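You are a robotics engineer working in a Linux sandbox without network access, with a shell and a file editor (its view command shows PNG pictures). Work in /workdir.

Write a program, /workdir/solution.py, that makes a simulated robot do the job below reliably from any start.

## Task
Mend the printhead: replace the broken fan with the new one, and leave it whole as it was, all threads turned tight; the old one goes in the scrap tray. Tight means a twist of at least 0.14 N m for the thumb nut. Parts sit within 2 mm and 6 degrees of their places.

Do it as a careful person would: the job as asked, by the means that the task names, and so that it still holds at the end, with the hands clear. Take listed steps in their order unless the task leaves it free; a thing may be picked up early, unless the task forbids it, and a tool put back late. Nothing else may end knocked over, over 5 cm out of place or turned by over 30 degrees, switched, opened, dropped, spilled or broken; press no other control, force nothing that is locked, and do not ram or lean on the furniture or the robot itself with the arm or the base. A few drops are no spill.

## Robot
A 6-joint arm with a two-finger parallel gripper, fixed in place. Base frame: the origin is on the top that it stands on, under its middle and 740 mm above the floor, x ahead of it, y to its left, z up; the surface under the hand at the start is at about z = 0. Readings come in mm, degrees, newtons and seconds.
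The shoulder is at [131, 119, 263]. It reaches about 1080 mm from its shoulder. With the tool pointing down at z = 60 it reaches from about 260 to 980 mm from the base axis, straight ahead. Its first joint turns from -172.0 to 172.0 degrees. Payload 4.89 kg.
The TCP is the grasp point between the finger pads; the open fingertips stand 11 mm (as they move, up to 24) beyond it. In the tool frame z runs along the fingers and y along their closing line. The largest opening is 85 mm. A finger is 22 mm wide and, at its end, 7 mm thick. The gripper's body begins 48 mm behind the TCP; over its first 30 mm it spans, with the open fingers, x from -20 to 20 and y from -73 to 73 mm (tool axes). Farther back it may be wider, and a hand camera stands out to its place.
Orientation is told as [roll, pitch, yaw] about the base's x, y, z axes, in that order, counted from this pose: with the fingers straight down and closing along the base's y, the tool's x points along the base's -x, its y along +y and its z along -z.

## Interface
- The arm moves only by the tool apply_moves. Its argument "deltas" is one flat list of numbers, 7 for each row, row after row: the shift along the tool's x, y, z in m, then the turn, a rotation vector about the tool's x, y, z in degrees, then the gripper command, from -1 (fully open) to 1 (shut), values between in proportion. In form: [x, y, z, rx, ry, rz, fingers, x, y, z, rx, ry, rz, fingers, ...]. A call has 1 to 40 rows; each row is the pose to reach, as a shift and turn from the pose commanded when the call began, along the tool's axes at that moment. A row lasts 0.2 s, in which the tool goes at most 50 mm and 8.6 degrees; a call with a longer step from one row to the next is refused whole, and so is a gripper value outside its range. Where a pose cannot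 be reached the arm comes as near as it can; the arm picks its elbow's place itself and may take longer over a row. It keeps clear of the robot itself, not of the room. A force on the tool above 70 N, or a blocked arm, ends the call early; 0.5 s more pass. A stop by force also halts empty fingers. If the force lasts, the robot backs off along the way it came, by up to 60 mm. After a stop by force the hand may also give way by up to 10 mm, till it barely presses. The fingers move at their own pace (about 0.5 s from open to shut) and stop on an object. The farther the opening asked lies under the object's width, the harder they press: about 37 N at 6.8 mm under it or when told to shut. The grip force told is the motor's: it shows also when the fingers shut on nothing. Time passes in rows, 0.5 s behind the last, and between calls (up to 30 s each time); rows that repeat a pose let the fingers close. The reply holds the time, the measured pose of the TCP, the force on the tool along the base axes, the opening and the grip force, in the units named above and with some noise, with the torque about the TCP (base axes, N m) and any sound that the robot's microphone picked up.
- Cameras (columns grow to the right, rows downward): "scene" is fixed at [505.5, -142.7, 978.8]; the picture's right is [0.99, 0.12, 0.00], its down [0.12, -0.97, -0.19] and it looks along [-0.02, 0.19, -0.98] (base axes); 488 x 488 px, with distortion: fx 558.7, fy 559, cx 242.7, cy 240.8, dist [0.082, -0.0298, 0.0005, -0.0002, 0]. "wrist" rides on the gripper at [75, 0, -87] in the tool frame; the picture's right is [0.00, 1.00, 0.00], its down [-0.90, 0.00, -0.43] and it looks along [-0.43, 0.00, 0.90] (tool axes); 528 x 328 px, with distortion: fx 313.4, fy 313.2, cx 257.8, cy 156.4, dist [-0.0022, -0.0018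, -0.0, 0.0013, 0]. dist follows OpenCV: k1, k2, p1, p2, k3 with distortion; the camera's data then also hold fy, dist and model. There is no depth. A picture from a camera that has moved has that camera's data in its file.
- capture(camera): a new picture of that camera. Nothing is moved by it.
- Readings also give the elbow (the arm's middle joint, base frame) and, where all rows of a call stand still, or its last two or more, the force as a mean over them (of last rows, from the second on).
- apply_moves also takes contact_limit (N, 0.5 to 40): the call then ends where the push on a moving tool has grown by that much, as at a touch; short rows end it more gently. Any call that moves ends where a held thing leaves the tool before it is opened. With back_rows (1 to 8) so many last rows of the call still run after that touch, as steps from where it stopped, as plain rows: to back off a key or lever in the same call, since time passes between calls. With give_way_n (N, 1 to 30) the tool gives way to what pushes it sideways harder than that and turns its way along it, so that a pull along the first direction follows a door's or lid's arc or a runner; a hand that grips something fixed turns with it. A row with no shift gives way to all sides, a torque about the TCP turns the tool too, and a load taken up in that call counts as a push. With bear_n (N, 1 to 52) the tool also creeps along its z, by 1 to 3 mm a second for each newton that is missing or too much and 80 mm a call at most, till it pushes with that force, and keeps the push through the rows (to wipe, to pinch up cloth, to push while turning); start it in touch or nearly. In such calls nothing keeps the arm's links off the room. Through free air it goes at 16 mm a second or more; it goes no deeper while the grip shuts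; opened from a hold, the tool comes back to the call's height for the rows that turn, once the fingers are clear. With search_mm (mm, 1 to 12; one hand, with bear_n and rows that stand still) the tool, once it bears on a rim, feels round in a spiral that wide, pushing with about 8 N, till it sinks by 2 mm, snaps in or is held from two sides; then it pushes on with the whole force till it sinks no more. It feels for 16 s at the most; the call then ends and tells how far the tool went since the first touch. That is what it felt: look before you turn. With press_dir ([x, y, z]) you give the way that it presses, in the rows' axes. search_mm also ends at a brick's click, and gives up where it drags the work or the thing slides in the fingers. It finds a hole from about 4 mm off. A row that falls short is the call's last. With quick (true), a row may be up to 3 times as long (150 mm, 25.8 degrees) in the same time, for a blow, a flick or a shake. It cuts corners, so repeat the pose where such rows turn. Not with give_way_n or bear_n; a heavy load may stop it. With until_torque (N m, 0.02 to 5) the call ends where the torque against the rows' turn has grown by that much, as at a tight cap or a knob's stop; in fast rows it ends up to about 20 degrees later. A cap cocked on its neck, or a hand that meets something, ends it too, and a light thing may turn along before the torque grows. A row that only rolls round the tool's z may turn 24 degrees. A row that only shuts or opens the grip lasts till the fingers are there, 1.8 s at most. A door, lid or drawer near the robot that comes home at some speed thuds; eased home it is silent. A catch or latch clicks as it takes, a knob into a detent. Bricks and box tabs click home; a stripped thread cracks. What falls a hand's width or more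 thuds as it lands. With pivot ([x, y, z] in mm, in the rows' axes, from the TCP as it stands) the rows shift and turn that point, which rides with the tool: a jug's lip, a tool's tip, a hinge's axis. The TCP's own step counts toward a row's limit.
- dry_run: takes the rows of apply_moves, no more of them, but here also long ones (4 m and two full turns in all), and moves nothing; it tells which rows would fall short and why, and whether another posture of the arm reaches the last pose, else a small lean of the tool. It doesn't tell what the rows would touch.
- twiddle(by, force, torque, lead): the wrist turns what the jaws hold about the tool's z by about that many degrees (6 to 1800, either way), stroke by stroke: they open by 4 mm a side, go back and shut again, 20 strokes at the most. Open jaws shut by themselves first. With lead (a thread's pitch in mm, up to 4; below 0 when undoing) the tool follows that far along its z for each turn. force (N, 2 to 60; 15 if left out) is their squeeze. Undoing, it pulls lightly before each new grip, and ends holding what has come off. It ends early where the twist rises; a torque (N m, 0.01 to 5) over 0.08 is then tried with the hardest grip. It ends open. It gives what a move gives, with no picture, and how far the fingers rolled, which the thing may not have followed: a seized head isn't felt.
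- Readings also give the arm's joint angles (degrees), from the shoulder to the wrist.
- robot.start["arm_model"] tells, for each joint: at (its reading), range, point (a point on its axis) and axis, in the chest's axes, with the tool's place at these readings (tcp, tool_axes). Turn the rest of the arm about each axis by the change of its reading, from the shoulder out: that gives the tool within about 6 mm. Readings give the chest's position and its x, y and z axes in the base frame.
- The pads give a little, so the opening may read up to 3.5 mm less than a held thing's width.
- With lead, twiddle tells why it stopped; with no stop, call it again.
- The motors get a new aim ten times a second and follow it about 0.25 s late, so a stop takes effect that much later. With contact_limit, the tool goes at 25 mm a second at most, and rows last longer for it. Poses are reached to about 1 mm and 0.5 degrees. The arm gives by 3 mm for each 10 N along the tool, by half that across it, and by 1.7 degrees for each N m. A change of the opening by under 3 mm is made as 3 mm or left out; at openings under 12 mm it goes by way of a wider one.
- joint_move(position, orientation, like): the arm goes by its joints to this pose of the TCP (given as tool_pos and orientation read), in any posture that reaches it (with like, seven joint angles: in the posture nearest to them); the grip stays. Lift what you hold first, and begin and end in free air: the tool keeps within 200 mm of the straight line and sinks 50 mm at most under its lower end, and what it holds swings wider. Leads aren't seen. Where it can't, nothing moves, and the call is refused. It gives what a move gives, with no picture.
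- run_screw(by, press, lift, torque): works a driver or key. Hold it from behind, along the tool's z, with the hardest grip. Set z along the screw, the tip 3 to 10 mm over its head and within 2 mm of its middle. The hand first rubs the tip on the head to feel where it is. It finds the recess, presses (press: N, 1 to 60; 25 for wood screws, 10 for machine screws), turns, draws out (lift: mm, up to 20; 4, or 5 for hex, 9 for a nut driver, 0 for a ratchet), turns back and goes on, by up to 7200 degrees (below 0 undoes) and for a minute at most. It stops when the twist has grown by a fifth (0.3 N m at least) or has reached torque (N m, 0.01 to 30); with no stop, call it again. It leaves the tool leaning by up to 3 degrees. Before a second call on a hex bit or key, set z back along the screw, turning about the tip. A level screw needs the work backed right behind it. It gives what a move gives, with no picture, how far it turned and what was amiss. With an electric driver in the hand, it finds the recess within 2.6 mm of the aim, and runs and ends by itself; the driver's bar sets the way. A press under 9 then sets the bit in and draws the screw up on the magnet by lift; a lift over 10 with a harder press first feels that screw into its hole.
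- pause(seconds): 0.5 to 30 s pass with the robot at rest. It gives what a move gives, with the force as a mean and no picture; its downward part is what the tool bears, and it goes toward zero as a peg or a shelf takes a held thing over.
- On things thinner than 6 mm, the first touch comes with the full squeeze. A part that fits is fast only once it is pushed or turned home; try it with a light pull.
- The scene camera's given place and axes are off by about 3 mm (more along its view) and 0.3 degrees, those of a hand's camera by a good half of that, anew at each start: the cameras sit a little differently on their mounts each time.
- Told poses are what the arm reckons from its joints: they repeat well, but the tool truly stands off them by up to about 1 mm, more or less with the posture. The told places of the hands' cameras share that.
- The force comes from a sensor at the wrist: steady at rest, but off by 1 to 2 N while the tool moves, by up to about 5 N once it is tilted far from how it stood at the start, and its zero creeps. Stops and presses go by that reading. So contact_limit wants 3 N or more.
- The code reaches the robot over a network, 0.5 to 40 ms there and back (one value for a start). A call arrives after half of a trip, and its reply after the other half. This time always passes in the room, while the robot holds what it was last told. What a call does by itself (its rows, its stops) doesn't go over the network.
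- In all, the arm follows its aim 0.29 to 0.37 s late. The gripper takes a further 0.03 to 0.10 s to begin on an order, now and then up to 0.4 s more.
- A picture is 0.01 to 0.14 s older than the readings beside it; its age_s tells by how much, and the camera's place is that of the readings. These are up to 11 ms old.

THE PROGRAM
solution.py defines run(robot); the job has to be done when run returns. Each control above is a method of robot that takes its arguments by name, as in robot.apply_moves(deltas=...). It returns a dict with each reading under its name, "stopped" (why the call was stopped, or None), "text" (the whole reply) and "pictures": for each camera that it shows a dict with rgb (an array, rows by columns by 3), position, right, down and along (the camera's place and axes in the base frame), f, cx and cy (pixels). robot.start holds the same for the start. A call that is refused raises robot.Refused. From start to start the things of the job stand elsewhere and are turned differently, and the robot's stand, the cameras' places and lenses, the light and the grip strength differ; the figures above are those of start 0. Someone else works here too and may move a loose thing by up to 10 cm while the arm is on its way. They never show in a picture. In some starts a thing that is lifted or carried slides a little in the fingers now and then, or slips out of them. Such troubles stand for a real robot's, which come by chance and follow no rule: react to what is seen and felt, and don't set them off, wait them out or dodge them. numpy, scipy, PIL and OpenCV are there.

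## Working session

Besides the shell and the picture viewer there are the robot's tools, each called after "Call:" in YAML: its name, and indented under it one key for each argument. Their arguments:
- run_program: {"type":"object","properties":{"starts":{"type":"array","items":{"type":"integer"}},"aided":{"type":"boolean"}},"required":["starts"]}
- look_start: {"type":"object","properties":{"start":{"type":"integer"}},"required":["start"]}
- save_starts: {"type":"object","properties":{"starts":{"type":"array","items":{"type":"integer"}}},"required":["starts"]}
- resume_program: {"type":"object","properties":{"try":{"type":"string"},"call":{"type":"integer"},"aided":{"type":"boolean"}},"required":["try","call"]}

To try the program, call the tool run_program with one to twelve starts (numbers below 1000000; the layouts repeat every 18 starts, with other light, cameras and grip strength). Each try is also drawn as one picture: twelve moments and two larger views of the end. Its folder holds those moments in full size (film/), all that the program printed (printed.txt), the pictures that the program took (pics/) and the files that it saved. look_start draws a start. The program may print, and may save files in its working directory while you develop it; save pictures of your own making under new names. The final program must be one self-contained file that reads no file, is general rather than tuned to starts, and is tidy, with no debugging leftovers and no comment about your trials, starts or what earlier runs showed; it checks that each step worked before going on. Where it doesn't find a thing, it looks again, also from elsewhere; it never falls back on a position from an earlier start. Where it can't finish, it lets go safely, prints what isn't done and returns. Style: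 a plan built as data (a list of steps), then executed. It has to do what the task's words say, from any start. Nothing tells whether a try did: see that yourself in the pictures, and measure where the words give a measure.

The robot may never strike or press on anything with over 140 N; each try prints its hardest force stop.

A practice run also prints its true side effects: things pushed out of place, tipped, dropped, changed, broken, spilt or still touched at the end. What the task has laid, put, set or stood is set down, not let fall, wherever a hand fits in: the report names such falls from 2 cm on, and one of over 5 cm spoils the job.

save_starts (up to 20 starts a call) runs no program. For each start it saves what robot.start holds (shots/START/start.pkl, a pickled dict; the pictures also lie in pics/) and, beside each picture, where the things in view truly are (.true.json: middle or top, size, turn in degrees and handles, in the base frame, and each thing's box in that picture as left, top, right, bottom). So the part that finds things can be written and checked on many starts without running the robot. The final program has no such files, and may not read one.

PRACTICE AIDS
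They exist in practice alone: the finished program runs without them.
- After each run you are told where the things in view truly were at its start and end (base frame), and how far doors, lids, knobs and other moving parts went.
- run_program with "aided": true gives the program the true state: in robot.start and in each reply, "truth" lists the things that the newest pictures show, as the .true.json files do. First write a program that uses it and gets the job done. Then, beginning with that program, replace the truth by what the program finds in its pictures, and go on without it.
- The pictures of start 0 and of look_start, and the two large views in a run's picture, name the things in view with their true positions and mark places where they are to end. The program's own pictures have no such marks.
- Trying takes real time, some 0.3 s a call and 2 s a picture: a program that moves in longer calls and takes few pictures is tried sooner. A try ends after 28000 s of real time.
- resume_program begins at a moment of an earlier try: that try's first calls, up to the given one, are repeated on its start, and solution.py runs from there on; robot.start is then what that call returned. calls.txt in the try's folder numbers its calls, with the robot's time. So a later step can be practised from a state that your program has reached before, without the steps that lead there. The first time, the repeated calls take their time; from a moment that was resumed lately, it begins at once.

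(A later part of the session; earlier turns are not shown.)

```bash
cd /workdir && python3 dev/build.py && wc -l solution.py dev/*.py && cat dev/build.py
```

```text
1971 lines
  1971 solution.py
    26 dev/a.py
   185 dev/arm.py
     9 dev/b.py
    31 dev/base0.py
    45 dev/base1.py
   253 dev/bench.py
    15 dev/build.py
     9 dev/c.py
     9 dev/crop.py
    35 dev/e1.py
    50 dev/e2.py
     5 dev/ed.py
    28 dev/exp.py
   296 dev/find.py
   180 dev/geo.py
   101 dev/grasp.py
   738 dev/job.py
    18 dev/mont.py
    32 dev/p1.py
    16 dev/rect.py
    34 dev/rp.py
   139 dev/shapes.py
    15 dev/slides.py
    33 dev/t1.py
    24 dev/t2.py
    26 dev/t3.py
    79 dev/wrap.py
  4402 total
import sys,re
parts=[open('/workdir/dev/geo.py').read()]
for n in ('shapes','find','arm','bench','grasp','job'):
    parts.append(open(f'/workdir/dev/{n}.py').read().split('#--\n',1)[1])
s='\n\n'.join(parts)
if 'final' in sys.argv:
    s=re.sub(r'^ *note\(.*\)\n','',s,flags=re.M)
else:
    s+=open('/workdir/dev/wrap.py').read()
if 'stop' in sys.argv: s=s.replace('_STOP = False','_STOP = True')
for a in sys.argv:
    if a.startswith('stress='): s=s.replace('_STRESS = 0','_STRESS = '+a[7:])
    if a.startswith('drop='): s=s.replace('_DROP = 0','_DROP = '+a[5:])
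open('/workdir/solution.py','w').write(s)
compile(s,'solution.py','exec'); print(len(s.splitlines()),'lines')
```

```bash
cd /workdir && cat dev/job.py
```

```text
from grasp import *
#--
# ---------------------------------------------------------------- the work

PITCH = 0.8
ON_TIP = 4.8
SNUG_TORQUE, FINAL_TORQUES = 0.2, (0.26, 0.23, 0.2)
STANDOFF, LOOK_Z, SURVEY_Z = 36.0, 135.0, 340.0
NEAREST, FARTHEST = 305.0, 885.0


class Missing(Exception):
    """A thorough search found nothing."""


class Job:
    def __init__(self, robot):
        self.arm = Arm(robot)
        self.bench = Bench(robot, self.arm)
        self.held = self.in_hand = self.gripped = None
        self.sag, self.approaches = 0.0, 0
        self.reach = {}
        self.survey, self.mishaps = [], []

    # -- getting about

    @property
    def pace(self):
        return 30 if self.held is None else 10

    def least_heights(self, hands):
        """For each pose, how high the hand must be to clear all on the bench, with what it holds."""
        bench, points = self.bench, hand_points(self.arm.opening)
        if bench.tall is None:
            return np.full(len(hands), SURVEY_Z)
        if self.held is not None:
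            corners = kind(self.held).shape.corners
            box = grid(*map(np.linspace, corners.min(0), corners.max(0), (8, 8, 2)))
            points = np.vstack([points, apply(self.in_hand, box)])
        margin, clearance = (8 + self.sag / 2, 6 + self.sag) if self.held is not None else (16, 12)
        points = apply(hands, points)
        ground = np.maximum(bench.terrain(self.held).at(points, margin), bench.level + kind("tray").height)
        return (ground + clearance - points[..., 2]).max(1) + hands[:, 2, 3]

    def clear_way(self, goal, floor, detour=()):
        """Poses up, along a detour and across to over the goal, as low as the floor and the bench's things allow."""
        arm = self.arm
        lead = [arm.hand, *detour]
        way = np.array([*lead, *arm.way(lifted(goal, arm.at[2] - goal[2, 3]), self.pace, lead[-1])])
        least = ndimage.maximum_filter1d(np.maximum(self.least_heights(way), floor), 3)
        least[:len(lead)] = np.maximum(least[:len(lead)], arm.at[2])
        least[-1] = max(least[-1], goal[2, 3])
        steps = np.arange(len(way))
        way[:, 2, 3] = (least - 25 * np.abs(steps - steps[:, None])).max(1)
        return np.array([*arm.way(way[0], 25), *way])

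    def way_to(self, goal, *further):
        """The plainest way by which the arm gets to a pose and on to further ones, or None.

        A part is carried low, so that a slip does little harm.
        """
        arm, bench = self.arm, self.bench
        floor = max(min(arm.at[2], goal[2, 3]), bench.level + LOOK_Z * (self.held is None))
        choices = [(floor, ()), (floor, arm.swing(goal))]
        if bench.tall is not None:
            home = pose((*bench.head[:2, 3], arm.at[2]), arm.heading(bench.head[:2, 3]) - arm.joints[6])
            choices += [(bench.level, ()), (bench.level, arm.way(home, self.pace))]
        ways = (self.clear_way(goal, *choice) for choice in choices)
        return next((way for way in ways if arm.can_follow(way, goal, *further)), None)

    def travel(self, goal, rest=2):
        """Up, across and down to a pose. Until it is reached, the pose counts as a mishap, to be shunned."""
        arm, bench = self.arm, self.bench
        self.mishaps.append(goal)
        way = self.way_to(goal)
        if way is None:
            raise Setback("no way leads there")
        doubtful = max(self.least_heights(goal[None])[0] - goal[2, 3], 35 * (goal[2, 3] < bench.level + LOOK_Z - 5))
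        gently = np.clip(doubtful, 0, way[-1, 2, 3] - goal[2, 3])
        try:
            arm.follow([*way, *arm.way(lifted(goal, gently), 25, way[-1])], rest)
            if np.linalg.norm(arm.force) > 15:
                raise Bump("the hand leans on something")
        except Bump:
            bench.bumps.append(arm.at)
            arm.rise(30)
            raise
        if gently > 1 and not arm.move(goal, pace=5, rest=rest, guard=6):
            arm.rise(15)
            raise Setback("the hand met something on its way down")
        self.mishaps.pop()

    def over(self, xy, z, wrist):
        """A clear hand pose with this wrist angle over a place, or as near to it as the arm gets."""
        arm, bench = self.arm, self.bench
        outward = np.asarray(xy)[:2] - arm.pillar
        xy = arm.pillar + unit(outward) * np.clip(np.linalg.norm(outward), NEAREST, FARTHEST - 0.2 * z)
        for place in np.linspace(xy, arm.at[:2] if bench.head is None else bench.head[:2, 3], 7):
            hand = pose((*place, bench.level + z), arm.heading(place) - wrist)
            hand = lifted(hand, max(0.0, self.least_heights(hand[None])[0] - hand[2, 3]))
            if self.way_to(hand) is not None:
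                break
        return hand

    def within_reach(self, xy):
        """Whether the upright hand gets down to the bench all round this place."""
        cell = tuple(40 * np.round(xy / 40))
        if cell not in self.reach:
            around = ring(50, self.bench.level + 20, 6, cell)
            self.reach[cell] = self.way_to(*(pose(place, self.arm.heading(place)) for place in around)) is not None
        return self.reach[cell]

    def look_from(self, goal):
        self.travel(goal)
        return self.bench.look()

    def look_round(self, xy, z, wrists=(-135, -45, 45, 135)):
        self.arm.open_to(FULL_OPENING)
        return (self.look_from(self.over(xy, z, wrist)) for wrist in sorted(wrists, reverse=self.arm.joints[6] > 0))

    def scan(self, xy, z, wrists=(-120, 0, 120)):
        """Looks at a place from several sides, and adds what they show to the map."""
        looks = []
        for look in self.look_round(xy, z, wrists):
            self.bench.extend_map([look])
            looks.append(look)
        return looks

    def best_hand(self, costs, *columns):
        """The index of the cheapest hand pose that the arm reaches; further columns hold poses that follow it."""
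        arm = self.arm
        for hands in columns:
            wrists = np.abs([arm.wrist(hand) for hand in hands])
            leaning = np.abs((hands[:, :2, 2] * unit(hands[:, :2, 3] - arm.pillar)).sum(1))
            stretch = np.linalg.norm(apply(hands, [WRIST_MIDDLE])[:, 0, :2] - arm.pillar, axis=1) - FARTHEST - 20
            costs = costs + leaning + stretch.clip(0) / 2 + wrists / 250 + 1000 * (wrists > WRIST_RANGE)
        for tries in range(20):
            best, stops = int(np.argmin(costs)), []
            for hands in columns[:len(columns) if tries < 12 else 1]:
                back = hands[best] @ pose((0, 0, 40))
                stops += [back, hands[best], back, lifted(back, max(10, self.bench.level + LOOK_Z - back[2, 3]))]
            if self.way_to(*stops) is not None:
                return best
            alike = np.all([hands[:, :3, 2] @ hands[best, :3, 2] > 0.97 for hands in columns], axis=0)
            distances = np.linalg.norm(hands[:, :3, 3] - hands[best, :3, 3], axis=1)
            costs = costs + alike * 5 / (1 + (distances / 60) ** 2) + 1000 * (np.arange(len(costs)) == best)
        raise Setback("the arm does not reach there")

    # -- the survey

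    def find_head(self):
        arm, bench = self.arm, self.bench
        arm.open_to(FULL_OPENING)
        sweep = [arm.pillar + pose(yaw=bearing)[:2, 0] * distance
                 for bearing in (0, 35, 70, 105, 70, 35, 0, -35, -70, -105) for distance in (330, 620)]
        for lookout in [None, arm.at] + sweep:
            guesses = [] if lookout is None else guess_heads(self.look_from(self.over(lookout, SURVEY_Z, 0)))
            if any(self.confirm_head(guess) for guess in (guesses + guess_heads(bench.look("scene")))[:3]):
                return bench.extend_map(self.survey)
        raise Missing("the printhead is nowhere to be seen")

    def confirm_head(self, guess):
        """Looks from four sides, high up; the head must show at one place from several of them."""
        self.survey, heads = [], []
        for look in self.look_round(guess[:2, 3], SURVEY_Z):
            self.survey.append(look)
            heads += [head for head in guess_heads(look) if apart(head, guess) < 40][:1]
            if len(self.survey) == 2 and not heads:
                return False
        middle = np.median([head[:3, 3] for head in heads], axis=0)
        heads = [head for head in heads if apart(head, pose(middle)) < 11]
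        if len(heads) < 2:
            return False
        yaw = yaw_of(heads[0]) + np.mean([wrap(yaw_of(head) - yaw_of(heads[0]), 180) for head in heads])
        self.bench.head = max((pose(middle, yaw + turn) for turn in (0, 180)),
                              key=lambda head: sum(spout_share(look, head) for look in self.survey))
        self.bench.where = {name: self.bench.seat(name) for name in ("guard", "duct", "old fan")}
        self.bench.where.update({name: self.bench.seat(name, stud) for name, stud in NUTS.items()})
        return True

    def feel_bench(self):
        """Touches the bench with the fingertips to learn its height."""
        arm, bench = self.arm, self.bench
        arm.open_to(30)
        hand = self.free_spot(25, 30, pose((0, 0, finger_reach(30))))
        self.travel(lifted(hand, 14), rest=0)
        if arm.rise(-26, pace=1.2, guard=4) or arm.at[2] > hand[2, 3] + 6:
            self.mishaps.append(hand)
            raise Setback("no bare bench under the hand")
        bench.head[2, 3] = arm.at[2] - finger_reach(arm.opening)
        arm.rise(10)

    def measure_head(self):
        bench = self.bench
        mount, head, share = calibrate(list(self.look_round(bench.head[:2, 3], LOOK_Z)), bench.head)
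        note("calibrate", as_vector(mount), as_vector(head), share)
        if share < 0.55:
            raise Setback("the printhead's edges do not fit the pictures")
        bench.mount, bench.head = mount, pose(head[:3, 3], yaw_of(head))
        bench.where = {name: bench.seat(name, NUTS.get(name, (0, 0))) for name in bench.where}

    def find(self, name):
        """Finds a thing that stands somewhere near the head."""
        bench = self.bench
        bench.lose(name)
        self.locate(name, self.survey)

    def note_fixtures(self):
        """What is still wide and unexplained on the map is no part of the job, and stays an obstacle."""
        self.bench.fixtures = self.bench.wide

    # -- finding and taking

    def locate(self, name, looks=()):
        """The pose of a thing; if it is lost, by a search that widens from its last known place."""
        bench = self.bench
        if name not in bench.lost:
            return bench.where[name]
        last, tried = bench.where[name][:2, 3], []

        def search():
            yield looks
            yield self.scan(last, 230)
            yield self.scan(last, SURVEY_Z, (-135, -45, 45, 135))
            for around in ring(200, count=6, middle=bench.head[:2, 3]):
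                yield self.scan(around, SURVEY_Z) + [bench.look("scene")]

        for views in search():
            points = bench.sightings(views, name)
            for _ in range(3):
                points = [point for point in points if all(np.linalg.norm(point - other) > 25 for other in tried)]
                if points:
                    tried.append(points[0])
                    high = name == "tray" or apart(pose(points[0]), bench.head) > 280
                    if bench.identify(self.scan(points[0], LOOK_Z + 65 * high), name, points[0]):
                        bench.extend_map([])
                        return bench.where[name]
        raise Missing(f"the {name} is nowhere to be seen")

    def shunning(self, hands):
        """For each hand pose, a cost for the mishaps that have been met with there."""
        costs = np.zeros(len(hands))
        for mishap in self.mishaps:
            local = inv(mishap) @ hands
            costs += 4 * ((np.linalg.norm(local[:, :3, 3] * (1, 1, 0.2), axis=1) < 14)
                          & (np.abs(local[:, 1, 1]) > 0.9) & (local[:, 2, 2] > 0.97))
        return costs

    def useful_grasps(self, name, m, level):
        """Like grasps_at; a square grasp also costs what it would cost to mount the part with it."""
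        options, hands, costs = grasps_at(name, m, level)
        if kind(name).shape is not NUT:
            seat = self.bench.seat(name)
            costs += [self.mounting(name, inv(grasp.hand), seat)[0] if grasp.square else 0 for grasp in options]
        return options, hands, costs

    def choose_grasp(self, name, m):
        """The grasp that is clearest of other things and leaves the least to do."""
        bench = self.bench
        options, hands, costs = self.useful_grasps(name, m, bench.level)
        terrain, openings = bench.terrain(name), np.array([grasp.opening for grasp in options])
        for opening, width in {(grasp.opening, grasp.width) for grasp in options}:
            some = openings == opening
            costs[some] += crowding(terrain, hands[some], opening) * (1 + (opening - width - PLAY) / 80)
        eyes = apply(hands, [self.arm.eye + (0, 0, STANDOFF)])[:, 0]
        costs += 3 * np.maximum(0, bench.hidden_share(name, m, eyes) - 0.3) + self.shunning(hands)
        best = self.best_hand(costs, hands)
        note("grasp", name, as_vector(options[best].hand), options[best].width, options[best].cost, float(costs[best]))
        return options[best]

    def is_wedged(self, name, m, grasp):
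        """Whether it is time for a push: often where the fingers have no room, seldom where they just miss."""
        cramped = crowding(self.bench.ground(name), m @ grasp.hand, grasp.opening) > 12
        due = self.approaches % 2 == 1 if cramped else self.approaches % 4 == 0
        return due and kind(name).shape.foot(m) < self.bench.level + 20

    def dislodge(self, name, m):
        """Pushes a part out into the open with the shut fingers; False if there is no room for that."""
        arm, bench = self.arm, self.bench
        others = bench.terrain(name)
        starts, ends, costs = pushes(apply(m, kind(name).shape.edges.points), others, bench.level)
        costs += crowding(bench.terrain(), starts, 0) + self.shunning(starts)
        costs += np.max([crowding(others, starts + share * (ends - starts), 0) for share in (0.25, 0.5, 0.75, 1)], 0)
        reach = np.linalg.norm(ends[:, :2, 3] - arm.pillar, axis=1)
        costs += np.abs(reach - reach.clip(NEAREST + 40, FARTHEST - 40)) / 10
        best = self.best_hand(costs, ends, starts)
        note("push", name, as_vector(starts[best]), as_vector(ends[best]), float(costs[best]))
        if costs[best] > 12:
            return False
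        arm.open_to(0)
        self.travel(starts[best])
        self.mishaps.append(starts[best])
        bench.lose(name, ends[best] @ inv(starts[best]) @ m)
        arm.move(ends[best], pace=4, guard=8)
        arm.move(pose(6 * unit(starts[best, :3, 3] - arm.at)) @ arm.hand, pace=4)
        arm.rise(60, pace=10, guard=10)
        return True

    def pick_up(self, name):
        """Takes a part and lifts it clear; True if it is held squarely from above."""
< truncated lines 301-404 >
...lay(self.held, self.in_hand, self.arm.load)
        lowest = min(kind(self.held).shape.foot(self.in_hand), -finger_reach(self.arm.load))
        return ways[0][1] if ways else pose((0, 0, -lowest))

    def lower_onto(self, hand):
        """Lowers the held part till it touches; True if that is at about the height of this pose."""
        touched = not self.arm.move(lifted(hand, -12 - self.sag), pace=1.6, guard=4)
        return touched and self.arm.at[2] - hand[2, 3] < 7 + self.sag

    def let_go(self, play=PLAY):
        """Opens the fingers, draws them back and sees that the part stays where it was put."""
        arm, name = self.arm, self.held
        self.bench.remember(name, arm.hand @ self.in_hand)
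        self.held = None
        arm.open_to(arm.load + play)
        arm.move(arm.hand @ pose((0, 0, 40)), pace=10, rest=2)
        return self.bench.confirm(name)

    def lay_aside(self):
        """Sets the held part down on bare bench, where it can well be taken up again."""
        for _ in range(4):
            stance = self.stance()
            part = stance @ self.in_hand
            radius = np.linalg.norm(apply(part, kind(self.held).shape.corners)[:, :2], axis=1).max()
            _, hands, costs = self.useful_grasps(self.held, righted(self.held, part), 0)
            next_grasp = hands[np.argmin(costs - 0.3 * hands[:, :3, 1] @ stance[:3, 1])]
            hand = self.free_spot(radius, self.arm.load + PLAY, stance, next_grasp)
            self.travel(lifted(hand, 10 + self.sag))
            self.see_held()
            hand = hand @ inv(stance) @ self.stance()
            if angle_between(hand, self.arm.hand) > 2:
                self.arm.move(lifted(hand, 10 + self.sag), pace=4, guard=6)
            if self.lower_onto(hand):
                break
            self.mishaps.append(hand)
        self.let_go()

    # -- taking apart

    def nut_height_from_above(self, stud, wrist):
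        self.arm.open_to(38)
        return self.bench.nut_height(self.look_from(lifted(self.at_nut(stud, 0, wrist), 26)), stud)

    def at_nut(self, stud, height, wrist):
        """The hand pose for turning a nut that stands this far over its seat."""
        middle = self.bench.seat("nut", stud)[:3, 3]
        return pose(middle + (0, 0, height + finger_reach(22) - 3.5), self.arm.heading(middle) - wrist)

    def go_to_nut(self, name, height, wrist):
        hand = self.at_nut(NUTS[name], height, wrist)
        self.bench.remember(name, lifted(self.bench.seat(name, NUTS[name]), height))
        if not self.arm.move(hand, pace=4, guard=8):
            raise Setback(f"the fingers met something on the way to {name}")
        self.arm.settle(hand, within=0.6)
        self.arm.open_to(29)

    def unscrew(self, name):
        """Undoes a nut and lays it aside. One that stalls at the thread's end is simply lifted off."""
        arm, bench, stud = self.arm, self.bench, NUTS[name]
        height = self.nut_height_from_above(stud, 75)
        for _ in range(8):
            if height is None:
                return bench.lose(name)
            at_end = "too hard" in arm.stopped and height > ON_TIP - 1
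            self.go_to_nut(name, height, 75)
            if arm.grip(22) if at_end else arm.twiddle(-1800, PITCH, 0.5):
                self.hold(name, pose((0, 0, 3.5 - finger_reach(22))))
                if arm.rise(10, pace=3, guard=8):
                    return self.lay_aside()
                self.held = None
                arm.open_to(34)
            height = bench.nut_height(bench.look(), stud)
        raise Setback(f"{name} does not come off")

    def take_off(self, name):
        """Sees to it that a part lies upright on the bench, away from the head."""
        bench = self.bench
        for _ in range(6):
            m = self.locate(name)
            if apart(m, bench.head) > 80 and tilt_of(m) < 3 and m[2, 3] < bench.level + kind(name).height / 2 + 2.5:
                return
            self.pick_up(name)
            self.lay_aside()
        raise Setback(f"the {name} does not get to lie on the bench")

    def in_tray(self, m):
        local = inv(self.locate("tray")) @ m
        return bool((np.abs(local[:2, 3]) < 35).all() and local[2, 3] < -1)

    def scrap(self, name):
        arm, bench = self.arm, self.bench
        if self.in_tray(self.locate(name)):
            return
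        self.fetch(name)
        tray, stance = bench.where["tray"], self.stance()
        floor = pose((*tray[:2, 3], bench.level + TRAY_FLOOR), yaw_of(tray))
        hands = np.array([floor @ pose(yaw=turn) @ stance for turn in range(0, 360, 90)])
        turning = np.array([abs(arm.wrist(hand) - arm.joints[6]) for hand in hands])
        hand = hands[self.best_hand(crowding(bench.terrain(name), hands, 58) + turning / 100, hands)]
        self.travel(lifted(hand, 34))
        self.see_held()
        moved = bench.confirm("tray", [apply(arm.hand @ self.in_hand, FAN.corners)]) @ inv(tray)
        hand = pose((*apply(moved, hand[:3, 3])[:2], hand[2, 3]), yaw_of(hand))
        arm.move(lifted(hand, 34), pace=5)
        hand = lifted(hand, floor[2, 3] - FAN.foot(hand @ self.in_hand))
        arm.rise(min(0.0, hand[2, 3] + 8 - arm.at[2]), pace=4, guard=5)
        if not self.lower_onto(hand):
            bench.lose("tray")
            raise Setback("something is in the way in the tray")
        if not self.in_tray(self.let_go(play=8)):
            raise Setback(f"the {name} is not in the tray")

    # -- putting together

    def mounting(self, name, in_hand, goal):
        """The cost of the handiest hand pose that puts a held part at the goal, and that pose."""
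        options = []
        for turn in range(0, 360, kind(name).period):
            hand = goal @ pose(yaw=turn) @ inv(in_hand)
            wrist = self.arm.wrist(hand)
            if kind(name).shape is NUT:
                cost = abs(wrist + 60)
            else:
                crosswise = abs(wrap(yaw_of(hand) - yaw_of(goal), 180)) > 45
                turned_round = name == "guard" and turn > 0
                cost = abs(wrist) / 150 + 20 * (abs(wrist) > WRIST_RANGE - 5) + crosswise + 1.5 * turned_round
            options.append((cost, hand))
        return min(options, key=lambda option: option[0])

    def line_up(self, name, seat, gap):
        """Brings the held part over its seat, its foot this far over the studs' tips."""
        arm, own = self.arm, kind(name)
        over = lifted(seat, STUD_TOP + gap + own.height / 2 - own.seat)
        most_tilt, most_slide, within = (6, 2.2, 0.7) if own.shape is NUT else (11, 12, 0.5)
        for _ in range(5):
            if tilt_of(self.in_hand) > most_tilt or abs(self.in_hand[0, 3]) > most_slide:
                raise Setback(f"the {name} has slid in the fingers")
            hand = self.mounting(name, self.in_hand, over)[1]
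            if apart(arm.hand, hand) > 15:
                self.travel(lifted(hand, 4))
                self.see_held()
                continue
            arm.move(hand, pace=10, rest=1)
            arm.settle(hand, within=0.35)
            if not self.see_held():
                raise Setback(f"the {name} sits badly in the fingers")
            error = inv(over) @ arm.hand @ self.in_hand
            if np.linalg.norm(error[:2, 3]) < within and tilt_of(error) < 1.2:
                return

    def is_seated(self, name, m):
        error = inv(self.bench.seat(name)) @ m
        return (np.linalg.norm(error[:2, 3]) < 1.8 and abs(error[2, 3]) < 1.5 and tilt_of(error) < 3
                and abs(wrap(yaw_of(error), kind(name).period)) < 3)

    def mount(self, name):
        if self.is_seated(name, self.locate(name)):
            return
        self.fetch(name)
        seat = self.bench.seat(name)
        for _ in range(4):
            self.line_up(name, seat, 3)
            if self.thread_on(name, seat):
                if not self.is_seated(name, self.let_go()):
                    raise Setback(f"the {name} is not on its seat")
                return
        raise Setback(f"the {name} does not go onto the studs")

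    def thread_on(self, name, seat):
        """Lowers the lined-up plate down the studs; True if it gets to its seat."""
        arm, start = self.arm, self.arm.hand

        def left():
            return (arm.hand @ self.in_hand)[2, 3] - seat[2, 3]

        for _ in range(5):
            arm.rise(-left() - 3, pace=2, guard=7)
            self.see_held()
            note("threading", left(), as_vector(inv(seat) @ arm.hand @ self.in_hand), arm.force)
            if left() < 2.5:
                return True
            if start[2, 3] - arm.at[2] < 5.5:
                break
            arm.move(self.mounting(name, self.in_hand, lifted(seat, left() + 0.5))[1], pace=2, guard=10)
        arm.rise(start[2, 3] - arm.at[2], pace=3, guard=20)
        return False

    def start_nut(self, name):
        """Fetches a nut and sets it on the tip of its stud."""
        arm, seat = self.arm, self.bench.seat(name, NUTS[name])
        self.fetch(name)
        on_tip = lifted(seat, ON_TIP)
        for _ in range(5):
            self.line_up(name, seat, 3)
            if arm.rise(-11, pace=0.8, guard=4):
                break
            nut = arm.hand @ self.in_hand
            seen = self.hold(name, inv(arm.hand) @ lifted(nut, on_tip[2, 3] - nut[2, 3]))
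            note("nut on tip", nut[2, 3] - seat[2, 3], apart(arm.hand @ self.in_hand, seat), arm.force)
            if seen and apart(arm.hand @ self.in_hand, seat) < 1.3:
                self.held = None
                return self.bench.remember(name, on_tip)
            arm.rise(6)
        arm.rise(12)
        raise Setback(f"{name} does not find its stud")

    def turn_down(self, degrees, torque):
        """Turns the nut between the fingers clockwise; True if the twist rose to this torque."""
        self.arm.twiddle(degrees, PITCH, torque)
        reached = "rose to the torque" in self.arm.stopped
        self.arm.open_to(33)
        return reached

    def screw_on(self, name):
        bench, stud = self.bench, NUTS[name]
        height, was_snug = None, False
        if apart(self.locate(name), bench.seat(name, stud)) < 3:
            height = self.nut_height_from_above(stud, -75)
        if height is None:
            self.start_nut(name)
        for _ in range(8):
            if height is not None:
                self.go_to_nut(name, height, -75)
            snug = self.turn_down(1800, SNUG_TORQUE)
            height = bench.nut_height(bench.look(), stud)
            if height is None:
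                bench.lose(name)
                raise Setback(f"{name} has left its stud")
            bench.remember(name, lifted(bench.seat(name, stud), height))
            if snug and height < 1.2:
                return
            if snug and was_snug:
                self.unscrew(name)
                raise Setback(f"{name} has jammed above its seat")
            was_snug = snug
        raise Setback(f"{name} does not get down onto the guard")

    def tighten(self, name):
        """Gives a snug nut the greatest of the final torques that the pads bear without slipping."""
        height = self.nut_height_from_above(NUTS[name], -75)
        if height is None or height > 1.2:
            self.screw_on(name)
        for torque in FINAL_TORQUES:
            self.go_to_nut(name, 0, -75)
            if self.turn_down(100, torque):
                return
        raise Setback(f"{name} does not get tight")

    def inspect(self):
        bench = self.bench
        look, = self.look_round(bench.head[:2, 3], LOOK_Z, (0,))
        heights = [bench.nut_height(look, stud) for stud in STUDS]
        if any(height is None or height > 1.2 for height in heights):
            raise Setback("a nut is not down on the guard")

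    # -- after a setback, and at the end

    def straighten(self):
        """Lifts a leaning hand and brings it upright, which gives the arm its full reach back."""
        arm = self.arm
        if tilt_of(arm.hand) > 15:
            upright = pose((*arm.at[:2], max(arm.at[2], self.bench.level + LOOK_Z)), yaw_of(arm.hand))
            arm.move(upright, pace=10, guard=10)

    def empty_hand(self):
        """Sets down what is held, or notes where it was lost."""
        if self.held is not None and self.arm.load is None:
            self.bench.lose(self.held, self.arm.hand @ self.in_hand)
            self.held = None
        self.straighten()
        if self.held is not None:
            self.see_held()
            self.lay_aside()

    def withdraw(self):
        """Takes the hand clear; a part for which no place was found is set down right here."""
        arm = self.arm
        if arm.load is not None:
            arm.rise(self.bench.level + 15 - arm.at[2], pace=3, guard=5)
            arm.open_to(arm.load + PLAY)
        arm.rise(max(0.0, self.bench.level + 250 - arm.at[2]))


PLAN = [
    ("find the printhead", Job.find_head, ()),
    ("feel the bench's height", Job.feel_bench, ()),
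    ("measure the printhead", Job.measure_head, ()),
    ("find the scrap tray", Job.find, ("tray",)),
    ("find the new fan", Job.find, ("new fan",)),
    ("note what else stands on the bench", Job.note_fixtures, ()),
    ("undo the first nut", Job.unscrew, ("nut 1",)),
    ("lay the first nut aside", Job.take_off, ("nut 1",)),
    ("undo the second nut", Job.unscrew, ("nut 2",)),
    ("lay the second nut aside", Job.take_off, ("nut 2",)),
    ("take the guard off", Job.take_off, ("guard",)),
    ("take the duct off", Job.take_off, ("duct",)),
    ("put the broken fan in the scrap tray", Job.scrap, ("old fan",)),
    ("fit the new fan", Job.mount, ("new fan",)),
    ("fit the duct", Job.mount, ("duct",)),
    ("fit the guard", Job.mount, ("guard",)),
    ("screw the first nut on", Job.screw_on, ("nut 1",)),
    ("screw the second nut on", Job.screw_on, ("nut 2",)),
    ("tighten the first nut", Job.tighten, ("nut 1",)),
    ("tighten the second nut", Job.tighten, ("nut 2",)),
    ("inspect the printhead", Job.inspect, ()),
]
PATIENCE = 20


def attempt(job, title, step, arguments):
    """Tries a step, from an empty hand, until it works or patience runs out."""
    patience = PATIENCE
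    while patience > 0:
        try:
            job.empty_hand()
            step(job, *arguments)
            return True
        except Exception as trouble:
            print(f"{title}: {trouble}")
            patience -= 1 if isinstance(trouble, Setback) else 5
    return False


def run(robot):
    job = Job(robot)
    for number, (title, step, arguments) in enumerate(PLAN):
        if not attempt(job, title, step, arguments):
            print("Not done: " + "; ".join(entry[0] for entry in PLAN[number:]))
            break
        print(f"done: {title}")
    attempt(job, "empty the hand", Job.empty_hand, ())
    try:
        job.withdraw()
    except (Setback, robot.Refused) as trouble:
        print(f"Not done: withdraw the hand ({trouble})")
```

```bash
cd /workdir && sed -n 296,410p dev/job.py
```

```text
        arm.rise(60, pace=10, guard=10)
        return True

    def pick_up(self, name):
        """Takes a part and lifts it clear; True if it is held squarely from above."""
        arm, bench = self.arm, self.bench
        m = self.locate(name)
        if self.approaches and apart(m, bench.where["tray"]) < 130:
            bench.lose("tray")
        self.locate("tray")
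        on_studs = apart(m, bench.head) < 45 and m[2, 3] > bench.level + 45
        self.approaches += 1
        for _ in range(3):
            grasp = self.choose_grasp(name, m)
            if self.is_wedged(name, m, grasp) and self.dislodge(name, m):
                raise Setback(f"the {name} had to be pushed clear")
            arm.open_to(grasp.opening)
            planned = m @ grasp.hand
            self.travel(planned @ pose((0, 0, max(STANDOFF, on_studs * (bench.level + 122 - planned[2, 3])))))
            m = bench.confirm(name)
            m = pose(m[:3, 3], yaw_of(m)) if tilt_of(m) < 2 else m
            hand = m @ grasp.hand
            if apart(hand, planned) < 3:
                break
        self.close_on(name, hand, grasp)
        foot = kind(name).shape.foot(m) - bench.level
        if not arm.rise(max(8, on_studs * (STUD_TOP + 4 - foot)), pace=4, guard=14):
            arm.rise(hand[2, 3] - arm.at[2], pace=4, guard=6)
            self.mishaps.append(hand)
            self.let_go()
            raise Setback(f"the {name} does not come free")
        return grasp.square

    def close_on(self, name, hand, grasp):
        """Comes down on a part, grips it and sees how it sits in the fingers."""
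        arm, before = self.arm, self.arm.hand
        arrived = arm.move(hand, pace=4, guard=7)
        if arrived:
            arm.settle(hand, within=0.6)
        if not (arrived and arm.grip(grasp.width)):
            self.mishaps.append(hand)
            self.bench.lose(name)
            arm.open_to(grasp.opening)
            arm.move(before, pace=10)
            raise Setback(f"the fingers did not get hold of the {name}")
        self.hold(name, inv(grasp.hand))

    def hold(self, name, in_hand):
        """Notes what has just been gripped; its height is known, its place across is seen."""
        self.held, self.in_hand, self.gripped = name, in_hand, in_hand
        self.approaches = 0
        self.bench.clearness.pop(name, None)
        seen = self.see_held((1.5, 1.5, 0.3))
        self.gripped = self.in_hand
        return seen

    def see_held(self, give=(0.4, 0.4, 2.5)):
        """Learns from a new picture how far the part has slid in the fingers; True if the picture showed it.

        A part that does not show may sag by most of its width.
        """
        expected = self.gripped if kind(self.held).shape is NUT else self.in_hand
        m = self.bench.fit_held(self.held, self.arm.hand @ expected, give)
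        if m is not None:
            self.in_hand = inv(self.arm.hand) @ m
        self.sag = 0.7 * kind(self.held).width * (m is None)
        return m is not None

    def fetch(self, name):
        """Takes a part squarely from above, turning it upright on the bench first if need be."""
        for _ in range(5):
            if self.pick_up(name):
                return
            self.lay_aside()
        raise Setback(f"the {name} does not get upright")

    # -- setting down

    def free_spot(self, radius, opening, *stances):
        """The first stance, turned and shifted to bare bench nearby where all the stances have room."""
        arm, bench = self.arm, self.bench
        terrain = bench.terrain(self.held)
        places = grid(span(320, 10), span(320, 10)) + bench.head[:2, 3]
        bare = bench.bare.at(places) - radius
        room = np.minimum(bare + 25, terrain.distances(terrain.values < bench.level + 1).at(places) - radius)
        reach = np.linalg.norm(places - arm.pillar, axis=1)
        leaning = max(map(tilt_of, stances)) > 20
        costs = np.linalg.norm(places - arm.at[:2], axis=1) / 60 + 5 * np.maximum(0, 1 - room / (65 if leaning else 28))
        costs += 50 * ((bare < 6) | (room < 8) | (reach < NEAREST) | (reach > FARTHEST - 15))
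        costs += np.maximum(0, np.linalg.norm(places - bench.head[:2, 3], axis=1) + radius - 200) / 20
        for mishap in self.mishaps:
            costs += 10 * (np.linalg.norm(places - mishap[:2, 3], axis=1) < 50)
        ranked = np.argsort(costs)[:1200:5 if leaning else 1]
        nearest = list(itertools.islice((k for k in ranked if self.within_reach(places[k])), 70))
        if not nearest:
            self.reach.clear()
            raise Setback("no free place is within reach")
        turns = span(165, 15)[1::2]
        frames = np.array([pose((*places[k], bench.level), yaw_of(arm.hand) + turn) for k in nearest for turn in turns])
        columns = [frames @ stance for stance in stances]
        costs = np.add.outer(costs[nearest], np.abs(turns) / 150).ravel()
        costs += sum(crowding(terrain, hands, opening) for hands in columns)
        best = self.best_hand(costs, *columns)
        note("spot", columns[0][best][:3, 3], float(costs[best]))
        return columns[0][best]

    def stance(self):
        """The hand's pose over the origin with the held part standing there, as nearly upright as may be."""
        ways = ways_to_lay(self.held, self.in_hand, self.arm.load)
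        lowest = min(kind(self.held).shape.foot(self.in_hand), -finger_reach(self.arm.load))
        return ways[0][1] if ways else pose((0, 0, -lowest))

    def lower_onto(self, hand):
        """Lowers the held part till it touches; True if that is at about the height of this pose."""
        touched = not self.arm.move(lifted(hand, -12 - self.sag), pace=1.6, guard=4)
```

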